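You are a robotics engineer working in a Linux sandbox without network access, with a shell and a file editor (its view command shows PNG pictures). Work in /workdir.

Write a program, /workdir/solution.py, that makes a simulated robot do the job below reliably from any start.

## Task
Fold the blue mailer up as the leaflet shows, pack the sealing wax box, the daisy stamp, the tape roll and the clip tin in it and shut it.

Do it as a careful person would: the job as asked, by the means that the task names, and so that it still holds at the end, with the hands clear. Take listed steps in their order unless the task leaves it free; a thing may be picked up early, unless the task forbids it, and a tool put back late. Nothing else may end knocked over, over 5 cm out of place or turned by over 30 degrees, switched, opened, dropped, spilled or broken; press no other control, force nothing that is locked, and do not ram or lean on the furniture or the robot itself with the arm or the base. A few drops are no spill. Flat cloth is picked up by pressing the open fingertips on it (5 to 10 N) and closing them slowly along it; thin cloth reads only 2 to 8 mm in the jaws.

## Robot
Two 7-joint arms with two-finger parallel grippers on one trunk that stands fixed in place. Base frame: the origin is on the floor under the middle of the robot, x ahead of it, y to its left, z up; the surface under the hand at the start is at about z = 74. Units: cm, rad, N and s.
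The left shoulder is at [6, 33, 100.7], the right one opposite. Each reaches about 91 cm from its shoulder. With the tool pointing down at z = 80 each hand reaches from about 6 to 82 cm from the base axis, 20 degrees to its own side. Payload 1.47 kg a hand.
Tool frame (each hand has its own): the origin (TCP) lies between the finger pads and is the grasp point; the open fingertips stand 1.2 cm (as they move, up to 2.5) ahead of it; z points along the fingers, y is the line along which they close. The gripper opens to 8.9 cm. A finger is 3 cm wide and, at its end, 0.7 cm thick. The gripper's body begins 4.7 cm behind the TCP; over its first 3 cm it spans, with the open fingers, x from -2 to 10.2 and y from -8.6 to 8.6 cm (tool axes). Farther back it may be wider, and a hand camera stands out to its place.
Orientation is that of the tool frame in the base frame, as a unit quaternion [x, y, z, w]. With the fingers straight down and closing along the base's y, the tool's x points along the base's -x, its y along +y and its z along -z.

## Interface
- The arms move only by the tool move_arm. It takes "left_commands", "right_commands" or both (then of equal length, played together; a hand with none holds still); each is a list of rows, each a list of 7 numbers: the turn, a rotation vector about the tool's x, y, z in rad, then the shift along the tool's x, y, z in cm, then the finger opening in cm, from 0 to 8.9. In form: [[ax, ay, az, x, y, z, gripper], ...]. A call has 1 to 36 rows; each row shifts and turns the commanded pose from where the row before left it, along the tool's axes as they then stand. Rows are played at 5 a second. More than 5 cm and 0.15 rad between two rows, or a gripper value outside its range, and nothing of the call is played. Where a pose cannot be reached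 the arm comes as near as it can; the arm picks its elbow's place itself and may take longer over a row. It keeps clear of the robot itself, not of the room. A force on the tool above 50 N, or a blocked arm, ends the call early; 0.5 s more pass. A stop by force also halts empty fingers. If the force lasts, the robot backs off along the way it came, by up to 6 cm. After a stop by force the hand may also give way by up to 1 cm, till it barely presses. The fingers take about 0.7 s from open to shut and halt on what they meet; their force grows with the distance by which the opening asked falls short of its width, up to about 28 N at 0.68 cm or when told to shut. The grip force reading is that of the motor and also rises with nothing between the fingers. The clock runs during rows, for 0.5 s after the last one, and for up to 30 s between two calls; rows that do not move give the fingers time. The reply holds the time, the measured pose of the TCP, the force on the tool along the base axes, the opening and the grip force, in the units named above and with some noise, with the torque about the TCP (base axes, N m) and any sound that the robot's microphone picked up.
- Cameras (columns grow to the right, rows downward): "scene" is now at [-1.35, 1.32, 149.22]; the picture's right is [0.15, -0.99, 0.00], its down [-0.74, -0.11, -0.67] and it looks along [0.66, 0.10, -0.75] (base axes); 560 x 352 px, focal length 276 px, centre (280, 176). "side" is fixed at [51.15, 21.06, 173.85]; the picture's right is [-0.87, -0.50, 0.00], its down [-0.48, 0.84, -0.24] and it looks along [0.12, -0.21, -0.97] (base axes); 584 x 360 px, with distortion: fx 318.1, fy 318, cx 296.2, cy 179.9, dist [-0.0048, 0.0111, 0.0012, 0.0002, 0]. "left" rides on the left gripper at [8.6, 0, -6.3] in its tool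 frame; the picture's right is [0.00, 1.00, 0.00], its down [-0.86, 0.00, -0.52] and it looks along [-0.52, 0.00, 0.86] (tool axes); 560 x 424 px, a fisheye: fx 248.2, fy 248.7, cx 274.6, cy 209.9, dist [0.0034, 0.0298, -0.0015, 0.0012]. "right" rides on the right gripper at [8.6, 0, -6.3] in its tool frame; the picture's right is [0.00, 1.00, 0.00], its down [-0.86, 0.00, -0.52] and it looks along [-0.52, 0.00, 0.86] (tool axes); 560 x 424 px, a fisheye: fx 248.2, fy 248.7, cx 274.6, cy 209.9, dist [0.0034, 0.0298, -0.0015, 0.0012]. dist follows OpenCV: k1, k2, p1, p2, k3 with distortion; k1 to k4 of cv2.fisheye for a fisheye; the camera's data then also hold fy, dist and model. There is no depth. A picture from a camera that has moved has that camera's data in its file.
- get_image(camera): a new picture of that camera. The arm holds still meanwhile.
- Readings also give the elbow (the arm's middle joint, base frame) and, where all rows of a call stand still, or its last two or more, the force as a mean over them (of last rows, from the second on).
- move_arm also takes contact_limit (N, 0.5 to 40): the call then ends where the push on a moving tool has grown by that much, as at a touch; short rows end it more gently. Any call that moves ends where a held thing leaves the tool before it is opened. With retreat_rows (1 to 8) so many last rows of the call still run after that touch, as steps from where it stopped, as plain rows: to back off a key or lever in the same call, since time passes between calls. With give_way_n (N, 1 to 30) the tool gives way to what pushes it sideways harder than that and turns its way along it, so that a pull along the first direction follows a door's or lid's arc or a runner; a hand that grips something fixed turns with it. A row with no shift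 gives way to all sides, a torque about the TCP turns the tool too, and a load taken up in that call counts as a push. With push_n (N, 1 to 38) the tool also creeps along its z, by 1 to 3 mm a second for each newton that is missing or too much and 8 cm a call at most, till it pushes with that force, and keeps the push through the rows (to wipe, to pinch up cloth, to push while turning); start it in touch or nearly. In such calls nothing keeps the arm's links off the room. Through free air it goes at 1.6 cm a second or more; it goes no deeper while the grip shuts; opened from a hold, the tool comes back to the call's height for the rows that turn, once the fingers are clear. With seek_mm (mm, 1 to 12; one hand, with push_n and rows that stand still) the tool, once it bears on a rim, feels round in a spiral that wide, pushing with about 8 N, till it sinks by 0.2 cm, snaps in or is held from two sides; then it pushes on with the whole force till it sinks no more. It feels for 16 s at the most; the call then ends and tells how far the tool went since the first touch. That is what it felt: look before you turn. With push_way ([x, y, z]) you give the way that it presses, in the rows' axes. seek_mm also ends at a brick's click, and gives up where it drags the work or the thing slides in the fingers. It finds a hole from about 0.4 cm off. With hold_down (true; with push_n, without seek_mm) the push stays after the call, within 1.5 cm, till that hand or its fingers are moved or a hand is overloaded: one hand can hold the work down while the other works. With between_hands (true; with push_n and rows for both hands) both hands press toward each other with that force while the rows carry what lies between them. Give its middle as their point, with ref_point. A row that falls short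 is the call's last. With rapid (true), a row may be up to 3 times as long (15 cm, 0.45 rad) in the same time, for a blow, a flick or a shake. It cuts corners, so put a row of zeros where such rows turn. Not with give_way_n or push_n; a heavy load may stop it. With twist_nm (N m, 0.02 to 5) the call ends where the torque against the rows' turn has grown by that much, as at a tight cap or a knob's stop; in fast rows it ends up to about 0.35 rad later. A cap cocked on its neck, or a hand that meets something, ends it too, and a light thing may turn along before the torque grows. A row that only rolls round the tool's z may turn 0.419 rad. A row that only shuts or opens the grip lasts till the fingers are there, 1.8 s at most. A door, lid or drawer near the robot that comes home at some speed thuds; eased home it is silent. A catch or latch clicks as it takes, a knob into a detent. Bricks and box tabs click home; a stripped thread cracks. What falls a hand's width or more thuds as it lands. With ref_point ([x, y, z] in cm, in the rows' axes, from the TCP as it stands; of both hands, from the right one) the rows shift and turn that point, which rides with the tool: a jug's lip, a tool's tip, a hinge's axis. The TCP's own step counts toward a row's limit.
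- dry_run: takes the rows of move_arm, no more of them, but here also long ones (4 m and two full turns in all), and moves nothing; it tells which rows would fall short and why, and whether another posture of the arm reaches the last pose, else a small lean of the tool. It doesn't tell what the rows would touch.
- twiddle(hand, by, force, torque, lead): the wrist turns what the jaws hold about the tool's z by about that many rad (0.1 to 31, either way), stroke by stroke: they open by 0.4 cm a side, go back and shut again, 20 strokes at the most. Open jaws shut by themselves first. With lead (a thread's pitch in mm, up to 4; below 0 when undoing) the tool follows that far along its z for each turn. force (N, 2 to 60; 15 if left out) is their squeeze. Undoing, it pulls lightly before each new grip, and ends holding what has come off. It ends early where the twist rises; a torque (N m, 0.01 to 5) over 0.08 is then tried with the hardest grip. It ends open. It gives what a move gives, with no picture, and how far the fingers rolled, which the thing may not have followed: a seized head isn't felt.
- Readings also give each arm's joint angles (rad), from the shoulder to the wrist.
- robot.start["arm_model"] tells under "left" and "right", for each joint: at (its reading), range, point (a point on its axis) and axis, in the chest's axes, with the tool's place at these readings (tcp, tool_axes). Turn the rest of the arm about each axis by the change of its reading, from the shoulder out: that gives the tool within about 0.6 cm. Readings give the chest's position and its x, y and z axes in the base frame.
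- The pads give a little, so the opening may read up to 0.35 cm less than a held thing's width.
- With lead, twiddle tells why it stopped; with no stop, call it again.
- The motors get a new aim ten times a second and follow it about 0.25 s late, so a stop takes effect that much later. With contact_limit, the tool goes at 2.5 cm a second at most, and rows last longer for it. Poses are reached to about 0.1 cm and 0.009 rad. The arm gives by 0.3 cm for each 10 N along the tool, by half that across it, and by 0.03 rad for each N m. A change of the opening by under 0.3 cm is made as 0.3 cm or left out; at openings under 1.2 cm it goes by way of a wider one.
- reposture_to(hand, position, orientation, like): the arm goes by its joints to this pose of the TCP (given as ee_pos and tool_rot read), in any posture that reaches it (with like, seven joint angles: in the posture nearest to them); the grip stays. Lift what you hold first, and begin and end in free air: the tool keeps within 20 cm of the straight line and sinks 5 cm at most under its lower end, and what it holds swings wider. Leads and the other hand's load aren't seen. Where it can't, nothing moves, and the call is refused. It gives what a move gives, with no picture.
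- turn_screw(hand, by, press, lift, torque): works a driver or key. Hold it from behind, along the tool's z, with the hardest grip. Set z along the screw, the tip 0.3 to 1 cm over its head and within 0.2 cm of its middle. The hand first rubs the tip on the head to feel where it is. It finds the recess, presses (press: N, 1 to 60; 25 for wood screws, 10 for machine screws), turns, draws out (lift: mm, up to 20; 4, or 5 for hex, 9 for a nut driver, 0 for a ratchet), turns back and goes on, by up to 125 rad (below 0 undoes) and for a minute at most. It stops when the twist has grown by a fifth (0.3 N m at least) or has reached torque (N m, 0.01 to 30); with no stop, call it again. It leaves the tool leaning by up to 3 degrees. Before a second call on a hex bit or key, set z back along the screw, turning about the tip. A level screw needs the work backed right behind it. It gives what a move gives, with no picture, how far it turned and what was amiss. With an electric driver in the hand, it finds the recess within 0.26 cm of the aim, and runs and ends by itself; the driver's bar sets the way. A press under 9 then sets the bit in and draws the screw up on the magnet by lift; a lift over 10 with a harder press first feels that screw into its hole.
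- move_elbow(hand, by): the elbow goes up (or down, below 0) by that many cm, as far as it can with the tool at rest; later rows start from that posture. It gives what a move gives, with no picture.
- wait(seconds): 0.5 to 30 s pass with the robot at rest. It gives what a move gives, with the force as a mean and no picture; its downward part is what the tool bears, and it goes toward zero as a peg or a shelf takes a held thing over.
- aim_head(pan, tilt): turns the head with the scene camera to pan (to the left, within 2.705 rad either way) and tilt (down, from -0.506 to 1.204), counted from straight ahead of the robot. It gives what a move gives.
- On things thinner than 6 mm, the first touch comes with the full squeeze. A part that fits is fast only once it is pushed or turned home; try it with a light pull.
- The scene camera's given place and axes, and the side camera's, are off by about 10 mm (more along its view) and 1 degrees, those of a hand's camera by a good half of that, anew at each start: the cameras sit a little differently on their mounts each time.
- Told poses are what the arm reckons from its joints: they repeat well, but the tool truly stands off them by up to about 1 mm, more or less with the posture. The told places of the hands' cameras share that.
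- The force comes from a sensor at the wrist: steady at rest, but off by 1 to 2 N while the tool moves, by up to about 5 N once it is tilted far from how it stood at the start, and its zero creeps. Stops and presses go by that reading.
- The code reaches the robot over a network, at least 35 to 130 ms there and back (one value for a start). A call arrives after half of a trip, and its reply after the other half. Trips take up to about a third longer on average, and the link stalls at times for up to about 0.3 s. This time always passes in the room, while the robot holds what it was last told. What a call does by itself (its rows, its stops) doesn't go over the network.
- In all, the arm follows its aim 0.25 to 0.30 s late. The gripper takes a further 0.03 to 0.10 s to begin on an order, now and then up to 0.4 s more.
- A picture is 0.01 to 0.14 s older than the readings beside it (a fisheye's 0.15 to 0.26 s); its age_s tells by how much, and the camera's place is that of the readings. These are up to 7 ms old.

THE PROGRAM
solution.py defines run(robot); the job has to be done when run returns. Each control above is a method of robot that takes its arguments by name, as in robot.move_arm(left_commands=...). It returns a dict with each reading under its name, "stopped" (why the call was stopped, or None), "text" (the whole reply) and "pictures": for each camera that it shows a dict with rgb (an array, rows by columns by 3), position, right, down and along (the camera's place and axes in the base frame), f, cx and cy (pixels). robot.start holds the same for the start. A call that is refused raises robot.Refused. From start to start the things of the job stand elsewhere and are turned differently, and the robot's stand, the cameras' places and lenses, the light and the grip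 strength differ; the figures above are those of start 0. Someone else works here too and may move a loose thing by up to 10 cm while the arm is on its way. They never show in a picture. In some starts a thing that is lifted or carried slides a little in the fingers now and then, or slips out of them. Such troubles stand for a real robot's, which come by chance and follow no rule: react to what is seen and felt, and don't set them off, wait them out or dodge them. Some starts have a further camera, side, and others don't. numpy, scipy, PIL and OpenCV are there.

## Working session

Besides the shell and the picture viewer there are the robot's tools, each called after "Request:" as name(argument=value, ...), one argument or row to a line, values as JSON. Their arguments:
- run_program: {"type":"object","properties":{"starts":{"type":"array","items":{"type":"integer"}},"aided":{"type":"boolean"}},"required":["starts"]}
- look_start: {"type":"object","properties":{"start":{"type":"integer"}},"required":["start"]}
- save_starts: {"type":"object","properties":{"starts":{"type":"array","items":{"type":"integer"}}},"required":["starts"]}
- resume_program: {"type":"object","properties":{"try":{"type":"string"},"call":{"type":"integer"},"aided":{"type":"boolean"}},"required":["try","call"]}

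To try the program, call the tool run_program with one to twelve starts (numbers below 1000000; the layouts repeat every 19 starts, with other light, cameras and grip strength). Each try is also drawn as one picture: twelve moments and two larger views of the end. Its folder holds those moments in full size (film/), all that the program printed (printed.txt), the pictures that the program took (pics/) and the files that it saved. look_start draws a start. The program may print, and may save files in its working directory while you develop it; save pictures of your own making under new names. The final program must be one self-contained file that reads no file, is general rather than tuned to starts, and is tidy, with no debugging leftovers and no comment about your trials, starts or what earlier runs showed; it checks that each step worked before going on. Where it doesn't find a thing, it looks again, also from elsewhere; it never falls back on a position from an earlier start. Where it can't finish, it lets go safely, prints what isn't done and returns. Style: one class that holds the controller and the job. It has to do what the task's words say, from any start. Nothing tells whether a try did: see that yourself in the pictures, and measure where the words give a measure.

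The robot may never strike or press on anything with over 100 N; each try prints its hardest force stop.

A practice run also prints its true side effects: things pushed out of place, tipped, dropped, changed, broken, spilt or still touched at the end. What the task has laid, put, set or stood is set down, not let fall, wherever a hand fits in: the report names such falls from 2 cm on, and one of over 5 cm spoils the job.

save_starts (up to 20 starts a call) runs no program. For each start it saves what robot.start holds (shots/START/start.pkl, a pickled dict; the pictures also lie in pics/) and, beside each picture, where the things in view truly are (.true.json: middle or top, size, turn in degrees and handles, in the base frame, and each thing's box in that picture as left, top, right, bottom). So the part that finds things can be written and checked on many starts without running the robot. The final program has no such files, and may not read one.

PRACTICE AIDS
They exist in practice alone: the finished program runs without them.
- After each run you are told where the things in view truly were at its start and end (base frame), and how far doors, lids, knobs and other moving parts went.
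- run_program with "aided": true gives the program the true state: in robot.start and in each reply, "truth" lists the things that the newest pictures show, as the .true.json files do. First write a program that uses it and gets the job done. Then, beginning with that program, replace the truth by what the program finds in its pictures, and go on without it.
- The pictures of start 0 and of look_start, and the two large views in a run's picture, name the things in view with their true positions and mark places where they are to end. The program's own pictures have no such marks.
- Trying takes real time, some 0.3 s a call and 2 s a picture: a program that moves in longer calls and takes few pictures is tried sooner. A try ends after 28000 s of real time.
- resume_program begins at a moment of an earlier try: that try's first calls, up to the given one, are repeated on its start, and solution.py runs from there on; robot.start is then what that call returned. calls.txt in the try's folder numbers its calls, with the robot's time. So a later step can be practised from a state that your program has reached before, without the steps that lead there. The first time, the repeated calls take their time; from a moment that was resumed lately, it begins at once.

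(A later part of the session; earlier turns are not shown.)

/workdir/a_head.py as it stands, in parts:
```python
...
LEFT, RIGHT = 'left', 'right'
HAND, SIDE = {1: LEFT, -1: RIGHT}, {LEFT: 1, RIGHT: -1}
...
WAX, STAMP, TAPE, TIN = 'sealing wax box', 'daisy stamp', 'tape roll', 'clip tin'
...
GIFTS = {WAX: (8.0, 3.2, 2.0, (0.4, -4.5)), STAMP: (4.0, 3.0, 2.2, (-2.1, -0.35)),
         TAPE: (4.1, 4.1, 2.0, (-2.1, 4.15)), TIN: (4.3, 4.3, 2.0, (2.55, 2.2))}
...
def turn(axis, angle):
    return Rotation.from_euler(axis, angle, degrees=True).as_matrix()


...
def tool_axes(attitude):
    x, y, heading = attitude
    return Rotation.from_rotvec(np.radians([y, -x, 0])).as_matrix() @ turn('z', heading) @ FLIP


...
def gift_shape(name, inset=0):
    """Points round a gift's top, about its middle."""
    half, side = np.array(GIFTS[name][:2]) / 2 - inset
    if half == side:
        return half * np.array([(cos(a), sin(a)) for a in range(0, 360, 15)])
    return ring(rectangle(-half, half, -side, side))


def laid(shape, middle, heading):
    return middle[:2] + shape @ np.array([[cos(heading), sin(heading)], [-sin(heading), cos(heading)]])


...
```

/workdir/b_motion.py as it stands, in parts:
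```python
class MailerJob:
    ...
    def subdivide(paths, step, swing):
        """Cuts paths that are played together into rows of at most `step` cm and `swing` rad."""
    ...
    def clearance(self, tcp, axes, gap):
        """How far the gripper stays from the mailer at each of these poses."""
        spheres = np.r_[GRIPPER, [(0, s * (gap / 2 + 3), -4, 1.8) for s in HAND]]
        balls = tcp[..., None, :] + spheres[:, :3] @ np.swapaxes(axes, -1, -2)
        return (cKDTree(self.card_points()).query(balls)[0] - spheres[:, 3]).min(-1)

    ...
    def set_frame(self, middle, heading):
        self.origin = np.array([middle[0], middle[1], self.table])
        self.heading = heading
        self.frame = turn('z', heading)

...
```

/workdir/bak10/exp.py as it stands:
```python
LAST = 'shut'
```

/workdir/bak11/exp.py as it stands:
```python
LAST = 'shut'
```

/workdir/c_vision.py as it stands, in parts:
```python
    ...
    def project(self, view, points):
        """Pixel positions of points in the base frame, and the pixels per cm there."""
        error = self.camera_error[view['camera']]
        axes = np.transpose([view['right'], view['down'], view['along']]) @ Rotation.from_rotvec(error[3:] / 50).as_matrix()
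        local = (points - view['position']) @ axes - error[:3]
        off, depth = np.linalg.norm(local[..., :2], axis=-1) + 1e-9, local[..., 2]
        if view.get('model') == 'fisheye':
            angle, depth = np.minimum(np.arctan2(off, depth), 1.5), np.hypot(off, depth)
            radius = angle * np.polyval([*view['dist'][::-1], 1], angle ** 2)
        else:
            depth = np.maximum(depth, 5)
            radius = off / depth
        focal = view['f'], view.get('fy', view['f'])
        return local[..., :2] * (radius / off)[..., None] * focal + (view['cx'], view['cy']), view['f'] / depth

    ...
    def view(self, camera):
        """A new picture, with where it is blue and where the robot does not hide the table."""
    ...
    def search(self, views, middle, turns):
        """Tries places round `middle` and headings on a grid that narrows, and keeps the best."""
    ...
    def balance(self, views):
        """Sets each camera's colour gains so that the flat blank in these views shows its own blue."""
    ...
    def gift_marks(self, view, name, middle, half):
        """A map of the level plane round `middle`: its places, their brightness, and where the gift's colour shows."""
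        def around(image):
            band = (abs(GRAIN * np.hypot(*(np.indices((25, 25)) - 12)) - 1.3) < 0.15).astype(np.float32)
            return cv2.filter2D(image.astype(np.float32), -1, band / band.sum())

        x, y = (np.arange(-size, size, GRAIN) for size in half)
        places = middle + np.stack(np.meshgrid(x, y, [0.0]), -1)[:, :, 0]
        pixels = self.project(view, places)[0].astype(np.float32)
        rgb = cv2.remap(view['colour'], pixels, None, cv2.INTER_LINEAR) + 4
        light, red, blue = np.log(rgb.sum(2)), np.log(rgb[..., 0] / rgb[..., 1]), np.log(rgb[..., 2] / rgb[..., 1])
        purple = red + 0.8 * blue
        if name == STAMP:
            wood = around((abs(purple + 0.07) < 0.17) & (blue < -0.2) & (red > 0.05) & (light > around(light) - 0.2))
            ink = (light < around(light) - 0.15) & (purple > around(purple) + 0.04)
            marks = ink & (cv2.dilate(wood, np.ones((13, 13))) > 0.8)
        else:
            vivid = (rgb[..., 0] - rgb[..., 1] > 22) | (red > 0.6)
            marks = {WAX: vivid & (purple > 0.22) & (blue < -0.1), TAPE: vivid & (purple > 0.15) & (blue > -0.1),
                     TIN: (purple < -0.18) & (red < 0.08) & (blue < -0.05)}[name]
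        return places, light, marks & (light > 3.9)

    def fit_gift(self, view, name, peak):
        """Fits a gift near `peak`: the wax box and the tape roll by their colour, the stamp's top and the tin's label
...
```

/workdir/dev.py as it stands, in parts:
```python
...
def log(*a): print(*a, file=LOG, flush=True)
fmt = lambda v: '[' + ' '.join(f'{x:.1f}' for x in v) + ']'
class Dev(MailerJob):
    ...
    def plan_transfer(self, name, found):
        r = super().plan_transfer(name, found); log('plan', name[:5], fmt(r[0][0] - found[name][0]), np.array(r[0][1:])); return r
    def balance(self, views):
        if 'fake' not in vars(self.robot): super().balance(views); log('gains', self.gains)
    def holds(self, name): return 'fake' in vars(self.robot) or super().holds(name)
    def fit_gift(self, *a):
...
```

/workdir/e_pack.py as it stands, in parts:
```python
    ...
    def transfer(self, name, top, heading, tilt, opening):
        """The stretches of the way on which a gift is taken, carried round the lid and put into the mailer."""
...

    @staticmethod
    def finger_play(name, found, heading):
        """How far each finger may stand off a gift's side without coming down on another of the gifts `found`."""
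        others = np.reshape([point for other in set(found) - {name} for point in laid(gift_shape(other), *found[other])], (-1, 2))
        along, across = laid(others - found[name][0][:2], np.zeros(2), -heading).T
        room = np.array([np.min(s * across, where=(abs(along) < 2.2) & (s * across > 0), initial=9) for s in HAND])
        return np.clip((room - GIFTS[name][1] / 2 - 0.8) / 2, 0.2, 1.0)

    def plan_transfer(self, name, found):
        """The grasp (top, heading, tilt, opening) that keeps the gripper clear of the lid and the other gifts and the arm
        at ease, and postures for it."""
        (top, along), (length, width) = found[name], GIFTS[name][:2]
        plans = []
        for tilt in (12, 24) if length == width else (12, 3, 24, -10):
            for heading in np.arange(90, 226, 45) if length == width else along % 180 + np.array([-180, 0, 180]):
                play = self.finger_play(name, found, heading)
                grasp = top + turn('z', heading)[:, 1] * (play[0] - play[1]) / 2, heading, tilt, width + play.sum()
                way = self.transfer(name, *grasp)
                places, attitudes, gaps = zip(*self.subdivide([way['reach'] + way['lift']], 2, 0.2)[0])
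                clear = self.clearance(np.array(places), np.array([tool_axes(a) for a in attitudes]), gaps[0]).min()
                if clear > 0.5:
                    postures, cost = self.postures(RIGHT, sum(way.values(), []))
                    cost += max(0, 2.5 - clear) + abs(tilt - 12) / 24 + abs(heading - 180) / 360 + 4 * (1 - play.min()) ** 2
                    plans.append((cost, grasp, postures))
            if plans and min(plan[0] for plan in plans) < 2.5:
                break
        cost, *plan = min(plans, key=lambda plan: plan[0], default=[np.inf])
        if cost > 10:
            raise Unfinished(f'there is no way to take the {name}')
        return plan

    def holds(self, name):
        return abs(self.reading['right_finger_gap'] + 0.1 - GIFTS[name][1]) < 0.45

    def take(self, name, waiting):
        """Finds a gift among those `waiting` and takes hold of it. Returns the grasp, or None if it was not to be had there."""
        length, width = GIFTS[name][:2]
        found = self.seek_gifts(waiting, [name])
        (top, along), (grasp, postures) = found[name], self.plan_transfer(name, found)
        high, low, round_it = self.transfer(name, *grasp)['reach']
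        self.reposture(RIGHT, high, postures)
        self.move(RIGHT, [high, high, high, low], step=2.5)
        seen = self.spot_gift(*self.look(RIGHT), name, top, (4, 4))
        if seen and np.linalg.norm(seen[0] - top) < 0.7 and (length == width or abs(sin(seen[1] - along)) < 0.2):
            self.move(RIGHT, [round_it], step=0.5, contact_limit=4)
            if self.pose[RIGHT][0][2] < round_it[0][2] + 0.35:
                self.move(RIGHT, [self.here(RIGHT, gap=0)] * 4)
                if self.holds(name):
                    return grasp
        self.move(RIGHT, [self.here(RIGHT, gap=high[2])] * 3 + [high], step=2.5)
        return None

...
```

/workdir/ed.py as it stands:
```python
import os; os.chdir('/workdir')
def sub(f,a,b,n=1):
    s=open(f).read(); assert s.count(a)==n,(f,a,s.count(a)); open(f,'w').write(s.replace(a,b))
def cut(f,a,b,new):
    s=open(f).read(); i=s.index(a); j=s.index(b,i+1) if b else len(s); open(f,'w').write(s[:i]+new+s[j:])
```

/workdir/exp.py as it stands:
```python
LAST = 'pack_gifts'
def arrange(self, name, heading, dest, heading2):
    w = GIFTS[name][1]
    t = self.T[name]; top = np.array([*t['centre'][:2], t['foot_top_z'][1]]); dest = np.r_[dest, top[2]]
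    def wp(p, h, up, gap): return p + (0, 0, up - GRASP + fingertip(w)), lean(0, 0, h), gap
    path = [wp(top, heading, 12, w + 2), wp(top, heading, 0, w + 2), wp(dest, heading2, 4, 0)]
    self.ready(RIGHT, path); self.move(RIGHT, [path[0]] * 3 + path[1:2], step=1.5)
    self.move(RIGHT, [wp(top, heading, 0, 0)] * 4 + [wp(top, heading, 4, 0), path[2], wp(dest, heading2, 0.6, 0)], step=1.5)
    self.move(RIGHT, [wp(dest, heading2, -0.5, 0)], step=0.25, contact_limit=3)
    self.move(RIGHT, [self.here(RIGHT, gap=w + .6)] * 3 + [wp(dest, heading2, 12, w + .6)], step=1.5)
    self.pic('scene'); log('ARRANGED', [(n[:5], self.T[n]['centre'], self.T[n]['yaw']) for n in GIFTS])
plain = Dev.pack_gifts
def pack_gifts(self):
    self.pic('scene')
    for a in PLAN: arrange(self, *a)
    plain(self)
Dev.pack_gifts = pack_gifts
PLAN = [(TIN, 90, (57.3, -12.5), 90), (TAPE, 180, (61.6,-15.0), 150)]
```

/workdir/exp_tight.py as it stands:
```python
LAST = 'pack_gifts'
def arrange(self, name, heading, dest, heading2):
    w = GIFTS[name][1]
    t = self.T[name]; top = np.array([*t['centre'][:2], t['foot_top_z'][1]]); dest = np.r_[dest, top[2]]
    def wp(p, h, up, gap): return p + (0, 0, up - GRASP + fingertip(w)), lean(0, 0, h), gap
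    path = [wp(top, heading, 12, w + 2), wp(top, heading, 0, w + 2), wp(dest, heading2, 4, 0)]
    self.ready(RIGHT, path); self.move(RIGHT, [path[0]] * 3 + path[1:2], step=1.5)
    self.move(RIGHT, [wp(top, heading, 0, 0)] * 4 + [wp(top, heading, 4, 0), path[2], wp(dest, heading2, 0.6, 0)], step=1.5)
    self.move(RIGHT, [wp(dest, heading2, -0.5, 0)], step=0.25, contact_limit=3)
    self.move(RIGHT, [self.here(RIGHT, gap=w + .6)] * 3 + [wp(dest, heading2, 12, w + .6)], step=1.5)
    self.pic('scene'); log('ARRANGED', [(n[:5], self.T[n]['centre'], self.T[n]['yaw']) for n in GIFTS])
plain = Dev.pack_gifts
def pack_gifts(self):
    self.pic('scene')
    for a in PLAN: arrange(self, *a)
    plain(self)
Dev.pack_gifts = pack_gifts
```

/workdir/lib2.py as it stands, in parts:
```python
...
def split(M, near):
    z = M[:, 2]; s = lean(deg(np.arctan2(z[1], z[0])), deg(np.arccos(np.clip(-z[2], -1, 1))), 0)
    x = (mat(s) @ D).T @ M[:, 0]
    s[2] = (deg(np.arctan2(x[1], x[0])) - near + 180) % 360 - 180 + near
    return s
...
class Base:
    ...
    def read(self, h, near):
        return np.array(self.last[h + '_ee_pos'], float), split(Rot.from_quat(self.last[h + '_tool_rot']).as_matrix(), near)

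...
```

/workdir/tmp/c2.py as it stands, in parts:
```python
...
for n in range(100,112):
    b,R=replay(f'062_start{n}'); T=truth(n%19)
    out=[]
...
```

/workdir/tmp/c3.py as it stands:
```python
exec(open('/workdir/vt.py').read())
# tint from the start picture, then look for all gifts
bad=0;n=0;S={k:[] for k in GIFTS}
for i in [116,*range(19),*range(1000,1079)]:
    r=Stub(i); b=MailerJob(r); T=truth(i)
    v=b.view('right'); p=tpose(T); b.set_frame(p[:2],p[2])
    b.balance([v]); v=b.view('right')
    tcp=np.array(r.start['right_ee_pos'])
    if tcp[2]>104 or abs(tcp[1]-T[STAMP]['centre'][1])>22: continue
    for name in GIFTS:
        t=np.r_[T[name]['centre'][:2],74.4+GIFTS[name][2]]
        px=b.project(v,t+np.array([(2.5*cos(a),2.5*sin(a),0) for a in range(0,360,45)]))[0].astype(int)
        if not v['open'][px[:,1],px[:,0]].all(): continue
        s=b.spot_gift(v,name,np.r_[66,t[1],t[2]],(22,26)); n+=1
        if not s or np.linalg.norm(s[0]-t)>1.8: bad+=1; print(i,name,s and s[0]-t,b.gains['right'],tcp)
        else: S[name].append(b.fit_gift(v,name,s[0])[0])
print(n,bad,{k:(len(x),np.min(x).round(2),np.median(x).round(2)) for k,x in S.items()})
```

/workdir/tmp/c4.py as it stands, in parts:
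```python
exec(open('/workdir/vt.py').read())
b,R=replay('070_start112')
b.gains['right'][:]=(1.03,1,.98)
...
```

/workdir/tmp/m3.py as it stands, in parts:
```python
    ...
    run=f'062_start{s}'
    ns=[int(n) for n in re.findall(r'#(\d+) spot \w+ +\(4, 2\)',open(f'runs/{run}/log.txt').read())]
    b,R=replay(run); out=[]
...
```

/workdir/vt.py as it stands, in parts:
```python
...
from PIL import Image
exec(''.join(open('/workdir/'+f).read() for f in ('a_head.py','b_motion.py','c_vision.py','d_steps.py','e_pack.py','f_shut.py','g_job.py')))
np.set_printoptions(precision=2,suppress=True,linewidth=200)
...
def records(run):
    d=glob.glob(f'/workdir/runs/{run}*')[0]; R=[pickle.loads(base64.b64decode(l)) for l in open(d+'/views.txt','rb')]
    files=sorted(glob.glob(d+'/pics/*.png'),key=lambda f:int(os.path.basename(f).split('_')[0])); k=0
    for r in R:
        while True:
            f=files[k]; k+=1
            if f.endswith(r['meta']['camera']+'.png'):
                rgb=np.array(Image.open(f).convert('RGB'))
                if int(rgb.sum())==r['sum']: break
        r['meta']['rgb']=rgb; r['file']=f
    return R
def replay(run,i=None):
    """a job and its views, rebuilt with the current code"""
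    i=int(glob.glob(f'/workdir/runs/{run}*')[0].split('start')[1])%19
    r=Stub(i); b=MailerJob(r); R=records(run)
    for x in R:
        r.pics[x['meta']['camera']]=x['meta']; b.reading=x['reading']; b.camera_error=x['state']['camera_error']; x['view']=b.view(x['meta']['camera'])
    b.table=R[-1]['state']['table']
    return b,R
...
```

View /workdir/tmp/a.png

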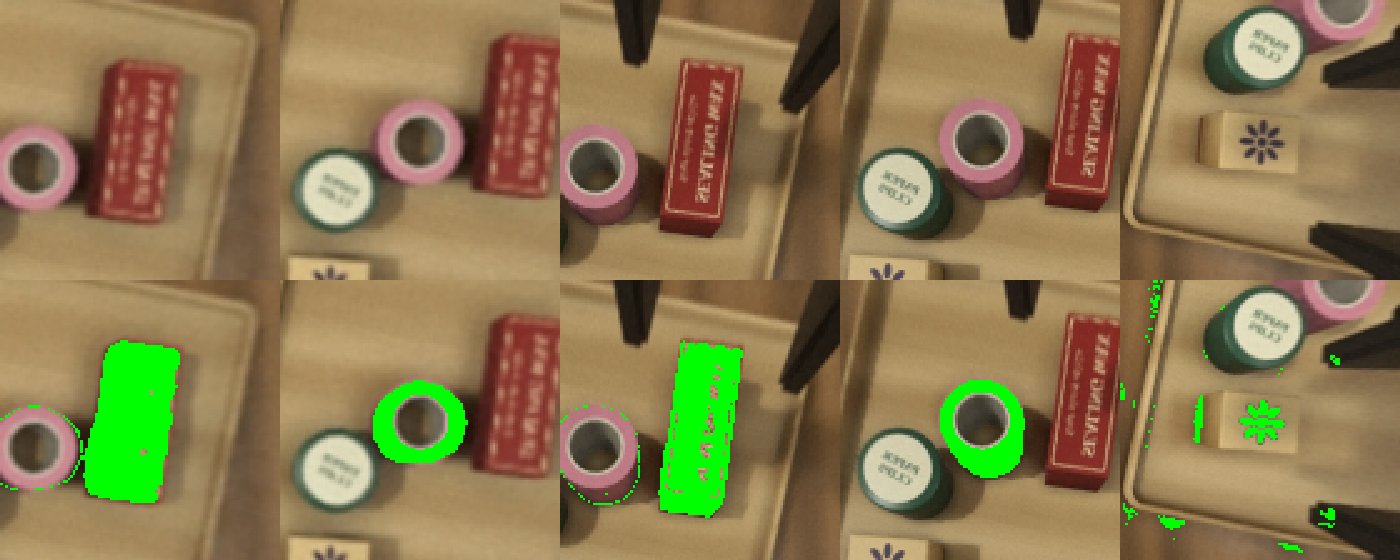

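```bash
cd /workdir && cat > tmp/e2.py <<'E'
from ed import *
sub('c_vision.py',"""            marks = {WAX: vivid & (purple > 0.22) & (blue < -0.1), TAPE: vivid & (purple > 0.15) & (blue > -0.1),
""","""            crimson = cv2.medianBlur(np.uint8(vivid & (purple > 0.22) & (blue < -0.1)), 5) > 0
            marks = {WAX: crimson, TAPE: vivid & (purple > 0.15) & (blue > -0.1),
""")
sub('e_pack.py',"name, top, (4, 4))","name, top, (4, 4), least=0.35)")
E
cat > tmp/c5.py <<'E'
exec(open('/workdir/vt.py').read())
# every wax sighting in logged runs: far, close, in hand, in the mailer
import re
out=[]
for run in ['070_start112','069_start112','069_start116']+[f'062_start{n}' for n in range(100,112)]:
    b,R=replay(run); log=open(glob.glob(f'/workdir/runs/{run}*')[0]+'/log.txt',errors='ignore').read()
    cal=[x for x in R if x['n']<40 and x['meta']['camera']=='right' and not x['state']['angles']]
    if cal and run[:3]!='070':
        x=cal[-1]; b.camera_error=x['state']['camera_error']; b.set_frame(x['state']['origin'],x['state']['heading']); b.angles={}; b.balance([x['view']])
    byn={x['n']:x for x in R}
    for n,half,rest in re.findall(r'#(\d+) spot seali \((\d+), \d+\) (.*)',log):
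        x=byn[int(n)]; b.robot.pics['right']=x['meta']; b.reading=x['reading']; b.camera_error=x['state']['camera_error']; v=b.view('right')
        m=re.match(r'at \[(.*?)\] (-?\d+)',rest)
        if m: was=np.array(m[1].split(),float); a=float(m[2])
        elif 'err' in rest: t=x['T'][WAX]; was=np.r_[t['centre'][:2],t['foot_top_z'][1]]; a=t['yaw']
        else: continue
        s,p,h=b.fit_gift(v,WAX,was)
        print(run[4:],n,half,'T' if not m else 'was',(p-was)[:2],round((h-a+90)%180-90),round(s,2),re.search(r'middle \[.*?\] \[(.*?)\]',rest)[1][:20])
E
PYTHONPATH=. python3 tmp/e2.py && python3 tmp/c5.py && python3 tmp/c3.py
```

```text
start112 230 22 T [-0.05 -0.06] 2 0.9 0.71 0.71 0.71 0.71
start112 234 4 T [-0.06  0.1 ] 0 0.9 0.71 0.92 0.92 0.92
start112 239 4 T [-0.11 -0.07] 0 0.79 0.85 0.85 0.85
start112 245 8 T [ 0.23 -0.08] 0 0.83 0.84 0.84 0.84 0.84
start112 36 22 T [-0.12  0.13] 0 0.87 0.89 0.89 0.89 0.89
start112 217 22 T [-0.11  0.13] 0 0.89 0.9 0.9 0.9 0.9
start112 221 4 T [-0.03  0.04] 0 0.91 0.92 0.92 0.92 0.92
start112 226 4 T [0.12 0.07] 1 0.82 0.93 0.93 0.93
start112 232 8 T [-0.28 -0.08] 0 0.83 0.82 0.82 0.82 0.82
start116 36 22 T [-0.03  0.2 ] 0 0.94 0.94 0.94 0.94 0.94
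start116 198 22 T [-0.03  0.18] 0 0.94 0.95 0.95 0.95 0.95
start116 202 4 T [0.03 0.13] 0 0.93 0.94 0.94 0.52 0.94
start116 207 4 T [-0.94  0.04] 1 0.81 0.81 0.81 0.81 0.81
start116 213 8 T [-0.28  0.14] -4 0.79 0.8 0.8 0.8 0.8
start100 36 22 was [ 0.05 -0.04] -2 0.89 0.92 0.92 0.92 0.92
start100 201 22 was [0.04 0.12] -2 0.88 0.9 0.9 0.9 0.9
start100 205 4 was [-0.01  0.15] 0 0.91 0.94 0.94 0.94 0.94
start100 211 4 was [0.01 0.05] 2 0.86 0.92 0.92 0.92 0.92
start100 217 8 was [-0.04  0.03] -3 0.83 0.83 0.83 0.83 0.83
start101 36 22 was [-0.05  0.14] 3 0.93 0.92 0.92 0.92 0.92
start101 191 22 was [-0.04 -0.02] -2 0.92 0.93 0.93 0.93 0.93
start101 195 4 was [ 0.03 -0.03] 0 0.93 0.94 0.94 0.94 0.94
start101 201 4 was [0.17 0.07] 0 0.88 0.93 0.93 0.93 0.93
start101 207 8 was [ 0.16 -0.19] -3 0.81 0.82 0.82 0.82 0.82
start102 36 22 was [0.08 0.04] 0 0.9 0.92 0.92 0.92 0.92
start102 190 22 was [ 0.26 -0.  ] 0 0.91 0.93 0.93 0.93 0.93
start102 194 4 was [0.18 0.04] 0 0.93 0.94 0.94 0.94 0.94
start102 199 4 was [0.04 0.05] 2 0.82 0.86 0.86 0.86
start102 205 8 was [ 0.44 -0.05] -2 0.8 0.83 0.83 0.83 0.83
start103 36 22 was [ 0.08 -0.03] 0 0.87 0.84 0.84 0.84 0.84
start103 201 22 was [ 0.4  -0.02] 0 0.85 0.84 0.84 0.84 0.84
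start103 205 4 was [0.18 0.03] 2 0.92 0.95 0.95 0.95 0.95
start103 216 8 was [0.14 0.22] 0 0.83 0.84 0.84 0.84 0.84
start104 36 22 was [-0.06 -0.18] 0 0.88 0.91 0.91 0.91 0.91
start104 200 22 was [-0.16 -0.15] 3 0.88 0.91 0.91 0.91 0.91
start104 204 4 was [-0.04  0.05] 0 0.92 0.94 0.94 0.94 0.94
start104 209 4 was [-0.17  0.05] 0 0.91 0.94 0.94 0.94
start104 215 8 was [0.15 0.  ] -3 0.81 0.86 0.86 0.86 0.86
start105 36 22 was [-0.02 -0.  ] 0 0.9 0.9 0.9 0.9 0.9
start105 202 22 was [ 0.17 -0.04] 2 0.91 0.9 0.9 0.9 0.9
start105 206 4 was [0.08 0.03] 0 0.93 0.95 0.95 0.95 0.95
start105 211 22 was [0.01 0.03] 0 0.92 0.93 0.93 0.93 0.93
start105 215 4 was [ 0.04 -0.05] 0 0.94 0.94 0.94 0.94 0.94
start105 220 22 was [0.11 0.04] 0 0.91 0.92 0.92 0.92 0.92
start105 224 4 was [ 0.13 -0.04] 0 0.94 0.94 0.94 0.94 0.94
start105 229 4 was [0.03 0.07] 2 0.9 0.91 0.91 0.91 0.91
start105 235 8 was [0.17 0.17] 0 0.82 0.84 0.84 0.84 0.84
start106 36 22 was [-0.15 -0.08] 2 0.88 0.91 0.91 0.91 0.91
start106 214 22 was [-0.03  0.01] 0 0.9 0.91 0.91 0.91 0.91
start106 218 4 was [ 0.03 -0.05] 0 0.94 0.94 0.94 0.94 0.94
start106 223 4 was [0.05 0.05] -2 0.84 0.88 0.88 0.88 0.88
start106 229 8 was [0.1 0.2] 3 0.79 0.8 0.8 0.8 0.8
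start107 36 22 was [-0.    0.05] -2 0.93 0.93 0.93 0.93 0.93
start107 189 22 was [-0.04  0.  ] 2 0.94 0.94 0.94 0.94 0.94
start107 193 4 was [ 0.1  -0.03] 0 0.93 0.94 0.94 0.94 0.52
start107 198 4 was [-0.01 -0.18] 2 0.86 0.88 0.88 0.88
start107 204 8 was [-0.15  0.17] 0 0.79 0.81 0.81 0.81 0.81
start108 36 22 was [ 0.01 -0.07] 0 0.9 0.9 0.9 0.9 0.9
start108 190 22 was [-0.02 -0.08] 1 0.9 0.9 0.9 0.9 0.9
start108 194 4 was [-0.04  0.  ] 2 0.93 0.94 0.94 0.94 0.94
start108 199 4 was [-0.38  0.05] 0 0.83 0.87 0.87 0.87
start108 205 8 was [-0.39 -0.09] -4 0.79 0.81 0.81 0.81 0.81
start109 36 22 was [ 0.02 -0.  ] 0 0.86 0.89 0.89 0.89 0.89
start109 202 22 was [-0.24 -0.03] 2 0.87 0.9 0.9 0.9 0.9
start109 206 4 was [-0.06  0.01] -1 0.9 0.95 0.95 0.95 0.95
start109 211 4 was [ 0.05 -0.11] -2 0.92 0.96 0.96 0.96 0.68
start109 217 8 was [0.28 0.18] 0 0.83 0.84 0.84 0.84 0.84
start110 39 22 was [-0.13 -0.02] 0 0.91 0.9 0.9 0.9 0.9
start110 203 22 was [ 0.03 -0.05] -2 0.89 0.9 0.9 0.9 0.9
start110 207 4 was [-0.2   0.14] 0 0.91 0.95 0.95 0.95 0.95
start110 212 4 was [-1.01 -0.11] 0 0.72 0.85 0.85 0.82 0.87
start110 218 8 was [ 0.19 -0.11] 0 0.8 0.81 0.81 0.81 0.81
start111 36 22 was [-0.27 -0.19] -3 0.85 0.91 0.91 0.91 0.91
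start111 189 22 was [-0.24  0.05] 1 0.87 0.9 0.9 0.9 0.9
start111 193 4 was [ 0.02 -0.  ] -2 0.91 0.97 0.97 0.97 0.97
start111 198 4 was [-0.11  0.02] 0 0.85 0.91 0.91 0.91 0.91
start111 204 8 was [-0.45 -0.08] -4 0.79 0.83 0.83 0.83 0.83
182 0 {'sealing wax box': (44, np.float64(0.76), np.float64(0.87)), 'daisy stamp': (49, np.float32(0.66), np.float32(0.81)), 'tape roll': (41, np.float64(0.72), np.float64(0.9)), 'clip tin': (48, np.float32(0.78), np.float32(0.92))}
```

```bash
cd /workdir && cat > tmp/sum5.py <<'E'
import sys,re,numpy as np
D={}
for l in sys.stdin:
    m=re.match(r'(\S+) (\d+) (\d+) (\S+) \[(.*?)\] (-?\d+) (\S+) (.*)',l)
    if not m: continue
    e=np.array(m[5].split(),float); old=max(float(x) for x in m[8].split()[:4] if x not in '-')
    D.setdefault(m[3],[]).append((np.linalg.norm(e),abs(float(m[6])),float(m[7])-old))
    if m[2]=='230' or np.linalg.norm(e)>.42: print(l.strip())
for k,v in D.items(): v=np.array(v); print(k,len(v),'mean',v.mean(0).round(3),'worst',v[:,0].max().round(2),v[:,1].max(),v[:,2].min().round(2))
E
sed -i 's/(blue < -0.1)), 5) > 0/(blue < -0.1)), 3) > 0/' c_vision.py && python3 tmp/c5.py | python3 tmp/sum5.py
```

```text
start112 230 22 T [-0.05 -0.05] 2 0.91 0.71 0.71 0.71 0.71
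start116 207 4 T [-0.96  0.23] 0 0.83 0.81 0.81 0.81 0.81
start110 212 4 was [-0.98 -0.1 ] 0 0.75 0.85 0.85 0.82 0.87
start111 204 8 was [-0.44 -0.08] -4 0.79 0.83 0.83 0.83 0.83
22 31 mean [0.125 1.129 0.003] worst 0.31 4.0 -0.05
4 31 mean [ 0.195  0.71  -0.015] worst 0.99 3.0 -0.12
8 15 mean [ 0.284  1.4   -0.01 ] worst 0.45 4.0 -0.04
```

```bash
cd /workdir && cat exp_tight.py > exp.py; echo "PLAN = [(TIN, 80, (65.2, -7.3), 80), (TAPE, 100, (59.72,-12.5), 76)]" >> exp.py; ./mk 069_start116 pack_gifts
```

```text
runs/069_start116 == pack_gifts after call 195
```

Request:
resume_program(
  try="069_start116",
  call=195,
  aided=true,
)

```text
start 116: the program ran to its end; ended at 819 s after 225 calls; force stops 0; side effects: none; picture: runs/071_start116/film.png
truly, at the start (base frame, cm): blue mailer middle [61.6, 19.2, 74.1], turned -74.0 degrees; sealing wax box middle [58.6, -16.4, 75.4], turned 164.0 degrees; blue mailer inside top [62.0, 19.3, 74.2], turned -74.0 degrees; daisy stamp middle [70.6, -10.8, 75.5], turned 71.0 degrees; tape roll middle [68.9, -18.7, 75.4], turned 78.0 degrees; clip tin middle [59.9, -8.5, 75.4], turned 93.0 degrees; blue mailer left front ear middle [50.5, 27.7, 74.1], turned to -0.0 degrees (shut 90.0, open 0.0); blue mailer front wall middle [53.5, 16.9, 74.1], turned to 0.0 degrees (shut 90.0, open 0.0); blue mailer left outer wall middle [58.3, 30.7, 74.1], turned to -0.0 degrees (shut 90.0, open 0.0); blue mailer right front ear middle [56.8, 6.0, 74.1], turned to -0.0 degrees (shut 90.0, open 0.0); blue mailer left wall top middle [57.4, 33.6, 74.1], turned to 0.0 degrees (shut 90.0, open 0.0); gift tray middle [63.9, -13.5, 74.6], turned 78.0 degrees; blue mailer left inner wall middle [56.5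, 36.5, 74.1], turned to 0.0 degrees (shut 90.0, open 0.0); blue mailer right outer wall middle [64.9, 7.7, 74.1], turned to -0.0 degrees (shut 90.0, open 0.0); blue mailer left back ear middle [66.4, 32.4, 74.1], turned to 0.0 degrees (shut 90.0, open 0.0); blue mailer back wall middle [69.7, 21.6, 74.1], turned to -0.0 degrees (shut 90.0, open 0.0)
truly, at the end (base frame, cm): blue mailer middle [54.2, 15.4, 74.1], turned -90.0 degrees; sealing wax box middle [59.1, -16.8, 75.4], turned 163.0 degrees; blue mailer inside top [54.6, 15.4, 74.2], turned -90.0 degrees; daisy stamp middle [51.9, 15.2, 75.3], turned 0.0 degrees; tape roll middle [60.4, -12.7, 75.4], turned 54.0 degrees; clip tin middle [56.7, 17.8, 75.2], turned 93.0 degrees; blue mailer left lid wing middle [60.9, 25.8, 85.4], turned to 0.0 degrees (shut 90.0, open 0.0); blue mailer tuck flap middle [62.3, 15.4, 93.1], turned to 1.4 degrees (shut 90.0, open 0.0); blue mailer left wall top middle [54.2, 24.2, 79.8], turned to 92.5 degrees (shut 90.0, open 0.0); blue mailer right lid wing middle [60.9, 5.0, 85.4], turned to 1.0 degrees (shut 90.0, open 0.0); blue mailer lid middle [60.9, 15.4, 85.2], turned to -9.6 degrees (shut 90.0, open 0.0); blue mailer left outer wall middle [54.2, 24.5, 77.0], turned to 89.6 degrees (shut 90.0, open 0.0); blue mailer left inner wall middle [54.2, 24.0, 77.0], turned to 87.9 degrees (shut 90.0, open 0.0); blue mailer left front ear middle [51.1, 24.2, 76.8], turned to 89.5 degrees (shut 90.0, open 0.0); blue mailer left back ear middle [57.4, 24.2, 76.8], turned to 89.5 degrees (shut 90.0, open 0.0); blue mailer right wall top middle [54.2, 6.5, 79.8], turned to 93.8 degrees (shut 90.0, open 0.0)
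truly, parts that move: blue mailer left front ear turns from 90 (shut) to 0 (open) degrees: -0 at the start, -68.6 to 163.8 on the way, 89.5 at the end; blue mailer front wall turns from 90 (shut) to 0 (open) degrees: 0 at the start, 0 to 160.4 on the way, 90.8 at the end; blue mailer left outer wall turns from 90 (shut) to 0 (open) degrees: -0 at the start, -0 to 90.4 on the way, 89.6 at the end; blue mailer right front ear turns from 90 (shut) to 0 (open) degrees: -0 at the start, -68.6 to 158 on the way, 89.5 at the end; blue mailer left wall top turns from 90 (shut) to 0 (open) degrees: 0 at the start, 0 to 102.7 on the way, 92.5 at the end; blue mailer left inner wall turns from 90 (shut) to 0 (open) degrees: 0 at the start, -0.1 to 105.5 on the way, 87.9 at the end; blue mailer right outer wall turns from 90 (shut) to 0 (open) degrees: -0 at the start, -0 to 90.4 on the way, 89.6 at the end; blue mailer left back ear turns from 90 (shut) to 0 (open) degrees: 0 at the start, -25.6 to 159.2 on the way, 89.5 at the end
Stopped: the sealing wax box and the tape roll could not be put into the mailer. Not done: packing.
```

```bash
cd /workdir && cut -c1-170 runs/071_start116/log.txt | grep -a "ARRANGED\|^plan\|take:\|gifts\|NONE\|STOP\|(4, 4)\|spot tape\|spot seali" | grep -av ready | head -64
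```

```text
== pack_gifts after call 195
ARRANGED [('seali', [58.6, -16.4, 75.4], 164.0), ('daisy', [70.6, -10.8, 75.5], 71.0), ('tape ', [68.9, -18.7, 75.4], 78.0), ('clip ', [65.3, -7.3, 75.4], 92.0)]
ARRANGED [('seali', [58.6, -16.4, 75.4], 164.0), ('daisy', [70.6, -10.8, 75.5], 71.0), ('tape ', [59.7, -12.5, 75.4], 53.0), ('clip ', [65.3, -7.3, 75.4], 92.0)]
#211 spot tape  (22, 26) err [0.1 0.1 0.0] -56 from middle [-6.2 1.1 0.0] [0.97 0.97] ([59.7, -12.5, 75.4], 53.0, 0)
#211 spot seali (22, 26) err [-0.0 0.3 0.0] -0 from middle [-7.4 -2.6 0.0] [0.94 0.94 0.94 0.94] ([58.6, -16.4, 75.4], 164.0, 0)
plan seali [-0.1 -0.4 0.0] [163.5  12.    4.4]
#213 take: R[4.6 -31.6 6.3] F[-0.0 0.1 0.4] g4.39 | [-0.0 0.2 0.1] y1 t0 
#215 spot seali (4, 4) err [-0.1 0.3 0.0] -0 from middle [-0.0 0.0 0.0] [0.93 0.93 0.93 0.93] ([58.6, -16.4, 75.4], 164.0, 0)
#216 take: R[4.7 -31.6 2.6] F[-0.1 -0.6 1.7] g4.36 | [-0.0 0.2 0.1] y1 t0 
#217 take: R[4.6 -31.5 13.4] F[0.2 0.0 0.4] g4.36 | [-0.0 0.2 0.1] y1 t0 
#220 spot tape  (22, 26) err [-0.0 0.0 0.0] -53 from middle [-6.2 1.2 0.0] [0.98 0.98] ([59.8, -12.3, 75.4], 53.0, 0)
#220 spot seali (22, 26) err [-0.1 0.2 0.0] -0 from middle [-7.5 -2.7 0.0] [0.95 0.95 0.95 0.95] ([58.6, -16.4, 75.4], 164.0, 0)
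plan seali [-0.1 -0.4 0.0] [163.5  12.    4.4]
#222 take: R[4.6 -31.6 6.3] F[-0.4 -0.0 0.8] g4.39 | [-0.0 0.2 0.1] y1 t0 
#224 spot seali (4, 4) err [-0.0 0.1 0.0] -2 from middle [0.1 -0.1 0.0] [0.93 0.93 0.93 0.93] ([58.6, -16.4, 75.4], 164.0, 0)
#225 take: R[4.6 -31.7 2.5] F[-0.4 -0.3 1.5] g4.36 | [-0.0 0.2 0.1] y1 t0 
#226 take: R[4.5 -31.7 13.3] F[-0.1 -0.0 0.4] g4.36 | [-0.0 0.2 0.1] y1 t0 
#229 spot tape  (22, 26) err [-0.0 0.1 0.0] -54 from middle [-6.1 1.3 0.0] [0.97 0.97] ([59.9, -12.3, 75.4], 54.0, 0)
#229 spot seali (22, 26) err [-0.0 0.2 0.0] -0 from middle [-7.4 -2.7 0.0] [0.95 0.95 0.95 0.95] ([58.6, -16.4, 75.4], 164.0, 0)
plan seali [-0.1 -0.4 0.0] [163.5  12.    4.4]
#231 take: R[4.5 -31.7 6.3] F[-0.4 -0.0 0.7] g4.36 | [-0.0 0.2 0.1] y1 t0 
#233 spot seali (4, 4) err [-0.2 0.2 0.0] -0 from middle [-0.1 0.0 0.0] [0.91 0.91 0.91 0.91] ([58.6, -16.4, 75.4], 164.0, 0)
#234 take: R[4.6 -31.6 2.5] F[-0.2 -0.4 1.3] g4.36 | [-0.0 0.2 0.1] y1 t0 
#235 take: R[4.5 -31.8 13.3] F[-0.3 -0.1 0.6] g4.36 | [-0.0 0.2 0.1] y1 t0 
#238 spot tape  (22, 26) err [0.0 0.1 0.0] -54 from middle [-6.1 1.3 0.0] [0.97 0.97] ([59.9, -12.3, 75.4], 54.0, 0)
#238 spot seali (22, 26) err [-0.0 0.2 0.0] -0 from middle [-7.4 -2.7 0.0] [0.95 0.95 0.95 0.95] ([58.6, -16.4, 75.4], 164.0, 0)
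plan daisy [0.1 -0.0 0.0] [-109.5    12.      4.83]
#240 take: R[16.6 -25.7 6.7] F[0.1 0.1 0.7] g4.75 | [-0.0 0.2 0.1] y1 t0 
#242 spot daisy (4, 4) err [-0.3 -0.2 0.0] -0 from middle [-0.1 -0.3 0.0] [0.8  0.19 0.08 0.03] ([70.6, -10.8, 75.5], 71.0, 0)
#243 take: R[16.5 -25.7 1.7] F[0.0 0.0 0.6] g4.75 | [-0.0 0.2 0.1] y1 t0 
#244 take: R[16.6 -25.7 1.5] F[-0.3 -0.0 0.5] g3.01 | [-0.0 0.2 0.1] y1 t0 
#261 spot tape  (22, 26) err [-0.0 0.1 0.0] -54 from middle [-6.1 1.3 0.0] [0.99 0.99] ([59.9, -12.3, 75.4], 54.0, 0)
#261 spot seali (22, 26) err [-0.1 0.2 0.0] -0 from middle [-7.5 -2.7 0.0] [0.95 0.95 0.95 0.95] ([58.6, -16.4, 75.4], 164.0, 0)
plan tape  [0.0 0.4 0.0] [180.   12.    5.3]
#263 take: R[5.6 -27.2 6.5] F[-0.2 -0.1 0.5] g5.27 | [-0.0 0.1 0.1] y-0 t0 
#265 spot tape  (4, 4) err [-0.2 0.2 0.0] -54 from middle [-0.2 0.1 0.0] [0.95 0.95 0.95 0.56] ([59.9, -12.3, 75.4], 54.0, 0)
#266 take: R[5.6 -27.1 2.7] F[0.0 0.0 0.6] g5.27 | [-0.0 0.1 0.1] y-0 t0 
#267 take: R[5.6 -27.2 13.4] F[0.1 -0.1 0.6] g5.27 | [-0.0 0.1 0.1] y-0 t0 
#270 spot tape  (22, 26) err [-0.0 0.1 0.0] -56 from middle [-6.1 1.3 0.0] [0.97 0.97] ([59.9, -12.3, 75.4], 54.0, 0)
#270 spot seali (22, 26) err [-0.1 0.2 0.0] -0 from middle [-7.4 -2.7 0.0] [0.95 0.95 0.95 0.95] ([58.7, -16.4, 75.4], 164.0, 0)
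plan tape  [0.0 0.4 0.0] [180.   12.    5.3]
#272 take: R[5.5 -27.1 6.4] F[-0.0 -0.1 0.9] g5.27 | [-0.0 0.1 0.1] y-0 t0 
#274 spot tape  (4, 4) err [-0.1 0.3 0.0] -54 from middle [-0.1 0.1 0.0] [0.85 0.95 0.95 0.64] ([59.9, -12.3, 75.4], 54.0, 0)
#275 take: R[5.5 -27.1 2.7] F[0.3 -0.0 1.6] g5.27 | [-0.0 0.1 0.1] y-0 t0 
#276 take: R[5.6 -27.0 13.4] F[-0.2 0.2 0.1] g5.27 | [-0.0 0.1 0.1] y-0 t0 
#279 spot tape  (22, 26) err [0.0 0.1 0.0] -56 from middle [-6.1 1.3 0.0] [0.98 0.98] ([59.9, -12.3, 75.4], 54.0, 0)
#279 spot seali (22, 26) err [-0.1 0.2 0.0] -0 from middle [-7.3 -2.7 0.0] [0.95 0.95 0.95 0.95] ([58.8, -16.4, 75.4], 164.0, 0)
plan tape  [0.0 0.4 0.0] [180.   12.    5.3]
#281 take: R[5.6 -27.1 6.4] F[-0.3 -0.2 0.4] g5.27 | [-0.0 0.1 0.1] y-0 t0 
#283 spot tape  (4, 4) err [-0.2 0.3 0.0] -54 from middle [-0.2 0.2 0.0] [0.85 0.97 0.97 0.56] ([59.9, -12.3, 75.4], 54.0, 0)
#284 take: R[5.6 -27.1 2.7] F[-0.2 -0.1 1.2] g5.27 | [-0.0 0.1 0.1] y-0 t0 
#285 take: R[5.6 -27.0 13.4] F[-0.2 -0.1 0.3] g5.27 | [-0.0 0.1 0.1] y-0 t0 
#288 spot tape  (22, 26) err [-0.0 0.1 0.0] -56 from middle [-6.1 1.3 0.0] [0.98 0.98] ([59.9, -12.3, 75.4], 54.0, 0)
#288 spot seali (22, 26) err [-0.1 0.3 0.0] -0 from middle [-7.3 -2.6 0.0] [0.95 0.95 0.95 0.95] ([58.8, -16.4, 75.4], 164.0, 0)
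plan clip  [0.0 0.0 0.0] [180.   12.    6.3]
#290 take: R[10.7 -22.4 6.6] F[-0.3 0.2 0.7] g6.28 | [-0.0 0.1 0.1] y-0 t0 
#292 spot clip  (4, 4) err [-0.3 0.2 0.0] 88 from middle [-0.1 0.1 0.0] [0.97 0.97 0.97 0.97] ([65.3, -7.3, 75.4], 92.0, 0)
#293 take: R[10.8 -22.4 1.6] F[0.1 -0.0 0.8] g6.28 | [-0.0 0.1 0.1] y-0 t0 
#294 take: R[10.9 -22.4 1.5] F[1.0 1.3 3.2] g4.28 | [-0.0 0.1 0.1] y-0 t0  <seali [59.0 -17.0 75.4] t0> <tape  [60.0 -12.9 75.4] t0>
#310 spot tape  (22, 26) err [0.0 0.1 0.0] -54 from middle [-6.0 0.7 0.0] [0.98 0.98] ([60.0, -12.9, 75.4], 54.0, 0)
#310 spot seali (22, 26) err [-0.1 0.3 0.0] -0 from middle [-7.1 -3.2 0.0] [0.95 0.95 0.95 0.95] ([59.0, -17.0, 75.4], 164.0, 0)
plan seali [-0.1 -0.4 0.0] [163.5  12.    4.4]
#312 take: R[4.5 -32.4 6.2] F[0.1 0.1 0.5] g4.36 | [-0.0 0.1 0.1] y-0 t0 
#314 spot seali (4, 4) err [-0.1 0.2 0.0] -2 from middle [0.1 -0.1 0.0] [0.93 0.93 0.93 0.93] ([59.0, -17.0, 75.4], 164.0, 0)
```

```bash
cd /workdir && cat > tmp/e3.py <<'E'
from ed import *
cut('e_pack.py',"    @staticmethod\n    def finger_play","    def holds(self",'''    @staticmethod
    def finger_play(name, found, heading):
        """How far each finger may stand off a gift's side, and as far off the other gifts `found`, up to 1 cm."""
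        others = np.reshape([point for other in set(found) - {name} for point in laid(gift_shape(other), *found[other])], (-1, 2))
        along, across = laid(others - found[name][0][:2], np.zeros(2), -heading).T
        room = np.array([np.min(s * across, where=(abs(along) < 2) & (s * across > 0), initial=9) for s in HAND])
        return np.minimum((room - GIFTS[name][1] / 2 - 0.7) / 2, 1.0)

    def plan_transfer(self, name, found):
        """The grasp (top, heading, tilt, opening) that keeps the gripper clear of the lid and the other gifts and the arm
        at ease, and postures for it; or None."""
        (top, along), (length, width) = found[name], GIFTS[name][:2]
        tilts, headings, plans = (12, 3, 24, -10), along % 180 + np.array([-180, 0, 180]), []
        if length == width:
            freest = max(range(180, 360, 10), key=lambda heading: self.finger_play(name, found, heading).min())
            tilts, headings = (12, 24), sorted({90, 135, 180, 225, freest, freest - 180})
        for tilt in tilts:
            for heading in headings:
                play = self.finger_play(name, found, heading)
                grasp = top + turn('z', heading)[:, 1] * (play[0] - play[1]) / 2, heading, tilt, width + play.sum()
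                way = self.transfer(name, *grasp)
                places, attitudes, gaps = zip(*self.subdivide([way['reach'] + way['lift']], 2, 0.2)[0])
                clear = self.clearance(np.array(places), np.array([tool_axes(a) for a in attitudes]), gaps[0]).min()
                if clear > 0.5 and play.min() > 0.1:
                    postures, cost = self.postures(RIGHT, sum(way.values(), []))
                    cost += max(0, 2.5 - clear) + abs(tilt - 12) / 24 + abs(heading - 180) / 360 + 4 * (1 - play.min()) ** 2
                    plans.append((cost, grasp, postures))
            if plans and min(plan[0] for plan in plans) < 2.5:
                break
        cost, *plan = min(plans, key=lambda plan: plan[0], default=[np.inf])
        return plan if cost < 10 else None

''')
sub('e_pack.py',"""        (top, along), (grasp, postures) = found[name], self.plan_transfer(name, found)
""","""        plan = self.plan_transfer(name, found)
        if plan is None:
            return None
        (top, along), (grasp, postures) = found[name], plan
""")
sub('dev.py',"log('plan', name[:5], fmt(r[0][0] - found[name][0]), np.array(r[0][1:]))","log('plan', name[:5], r and (fmt(r[0][0] - found[name][0]), np.array(r[0][1:])))")
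E
PYTHONPATH=. python3 tmp/e3.py && ./mk 069_start116 pack_gifts
```

```text
runs/069_start116 == pack_gifts after call 195
```

Request:
resume_program(
  try="069_start116",
  call=195,
  aided=true,
)

```text
start 116: the program ran to its end; ended at 583 s after 117 calls; force stops 0; side effects: none; picture: runs/072_start116/film.png
truly, at the start (base frame, cm): blue mailer middle [61.6, 19.2, 74.1], turned -74.0 degrees; sealing wax box middle [58.6, -16.4, 75.4], turned 164.0 degrees; blue mailer inside top [62.0, 19.3, 74.2], turned -74.0 degrees; daisy stamp middle [70.6, -10.8, 75.5], turned 71.0 degrees; tape roll middle [68.9, -18.7, 75.4], turned 78.0 degrees; clip tin middle [59.9, -8.5, 75.4], turned 93.0 degrees; blue mailer left front ear middle [50.5, 27.7, 74.1], turned to -0.0 degrees (shut 90.0, open 0.0); blue mailer front wall middle [53.5, 16.9, 74.1], turned to 0.0 degrees (shut 90.0, open 0.0); blue mailer left outer wall middle [58.3, 30.7, 74.1], turned to -0.0 degrees (shut 90.0, open 0.0); blue mailer right front ear middle [56.8, 6.0, 74.1], turned to -0.0 degrees (shut 90.0, open 0.0); blue mailer left wall top middle [57.4, 33.6, 74.1], turned to 0.0 degrees (shut 90.0, open 0.0); gift tray middle [63.9, -13.5, 74.6], turned 78.0 degrees; blue mailer left inner wall middle [56.5, 36.5, 74.1], turned to 0.0 degrees (shut 90.0, open 0.0); blue mailer right outer wall middle [64.9, 7.7, 74.1], turned to -0.0 degrees (shut 90.0, open 0.0); blue mailer left back ear middle [66.4, 32.4, 74.1], turned to 0.0 degrees (shut 90.0, open 0.0); blue mailer back wall middle [69.7, 21.6, 74.1], turned to -0.0 degrees (shut 90.0, open 0.0)
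truly, at the end (base frame, cm): blue mailer middle [54.2, 15.4, 74.1], turned -90.0 degrees; sealing wax box middle [54.7, 11.1, 75.2], turned 179.0 degrees; blue mailer inside top [54.6, 15.4, 74.2], turned -90.0 degrees; daisy stamp middle [51.8, 15.2, 75.3], turned 2.0 degrees; tape roll middle [52.0, 19.6, 75.2], turned 164.0 degrees; clip tin middle [56.9, 17.7, 75.2], turned 93.0 degrees; blue mailer left lid wing middle [60.9, 25.8, 85.4], turned to 0.0 degrees (shut 90.0, open 0.0); blue mailer tuck flap middle [62.2, 15.4, 93.1], turned to 1.4 degrees (shut 90.0, open 0.0); blue mailer right lid wing middle [60.9, 5.0, 85.4], turned to 1.0 degrees (shut 90.0, open 0.0); blue mailer left wall top middle [54.2, 24.3, 79.8], turned to 92.5 degrees (shut 90.0, open 0.0); blue mailer lid middle [60.8, 15.4, 85.2], turned to -9.6 degrees (shut 90.0, open 0.0); blue mailer right wall top middle [54.2, 6.5, 79.8], turned to 93.6 degrees (shut 90.0, open 0.0); blue mailer left outer wall middle [54.2, 24.5, 77.0], turned to 89.6 degrees (shut 90.0, open 0.0); blue mailer left inner wall middle [54.2, 24.1, 77.0], turned to 87.9 degrees (shut 90.0, open 0.0); blue mailer right outer wall middle [54.2, 6.3, 77.0], turned to 89.5 degrees (shut 90.0, open 0.0); blue mailer right inner wall middle [54.2, 6.8, 77.0], turned to 85.9 degrees (shut 90.0, open 0.0)
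truly, parts that move: blue mailer left front ear turns from 90 (shut) to 0 (open) degrees: -0 at the start, -0 to -0 on the way, -0 at the end; blue mailer front wall turns from 90 (shut) to 0 (open) degrees: 0 at the start, 0 to 90.9 on the way, 90.7 at the end; blue mailer left outer wall turns from 90 (shut) to 0 (open) degrees: -0 at the start, -0 to 89.6 on the way, 89.6 at the end; blue mailer right front ear turns from 90 (shut) to 0 (open) degrees: -0 at the start, -0 to -0 on the way, -0 at the end; blue mailer left wall top turns from 90 (shut) to 0 (open) degrees: 0 at the start, 0 to 92.5 on the way, 92.5 at the end; blue mailer left inner wall turns from 90 (shut) to 0 (open) degrees: 0 at the start, 0 to 87.9 on the way, 87.9 at the end; blue mailer right outer wall turns from 90 (shut) to 0 (open) degrees: -0 at the start, -0 to 89.6 on the way, 89.5 at the end; blue mailer left back ear turns from 90 (shut) to 0 (open) degrees: 0 at the start, 0 to 0 on the way, 0 at the end
The mailer is folded, packed and shut.
```

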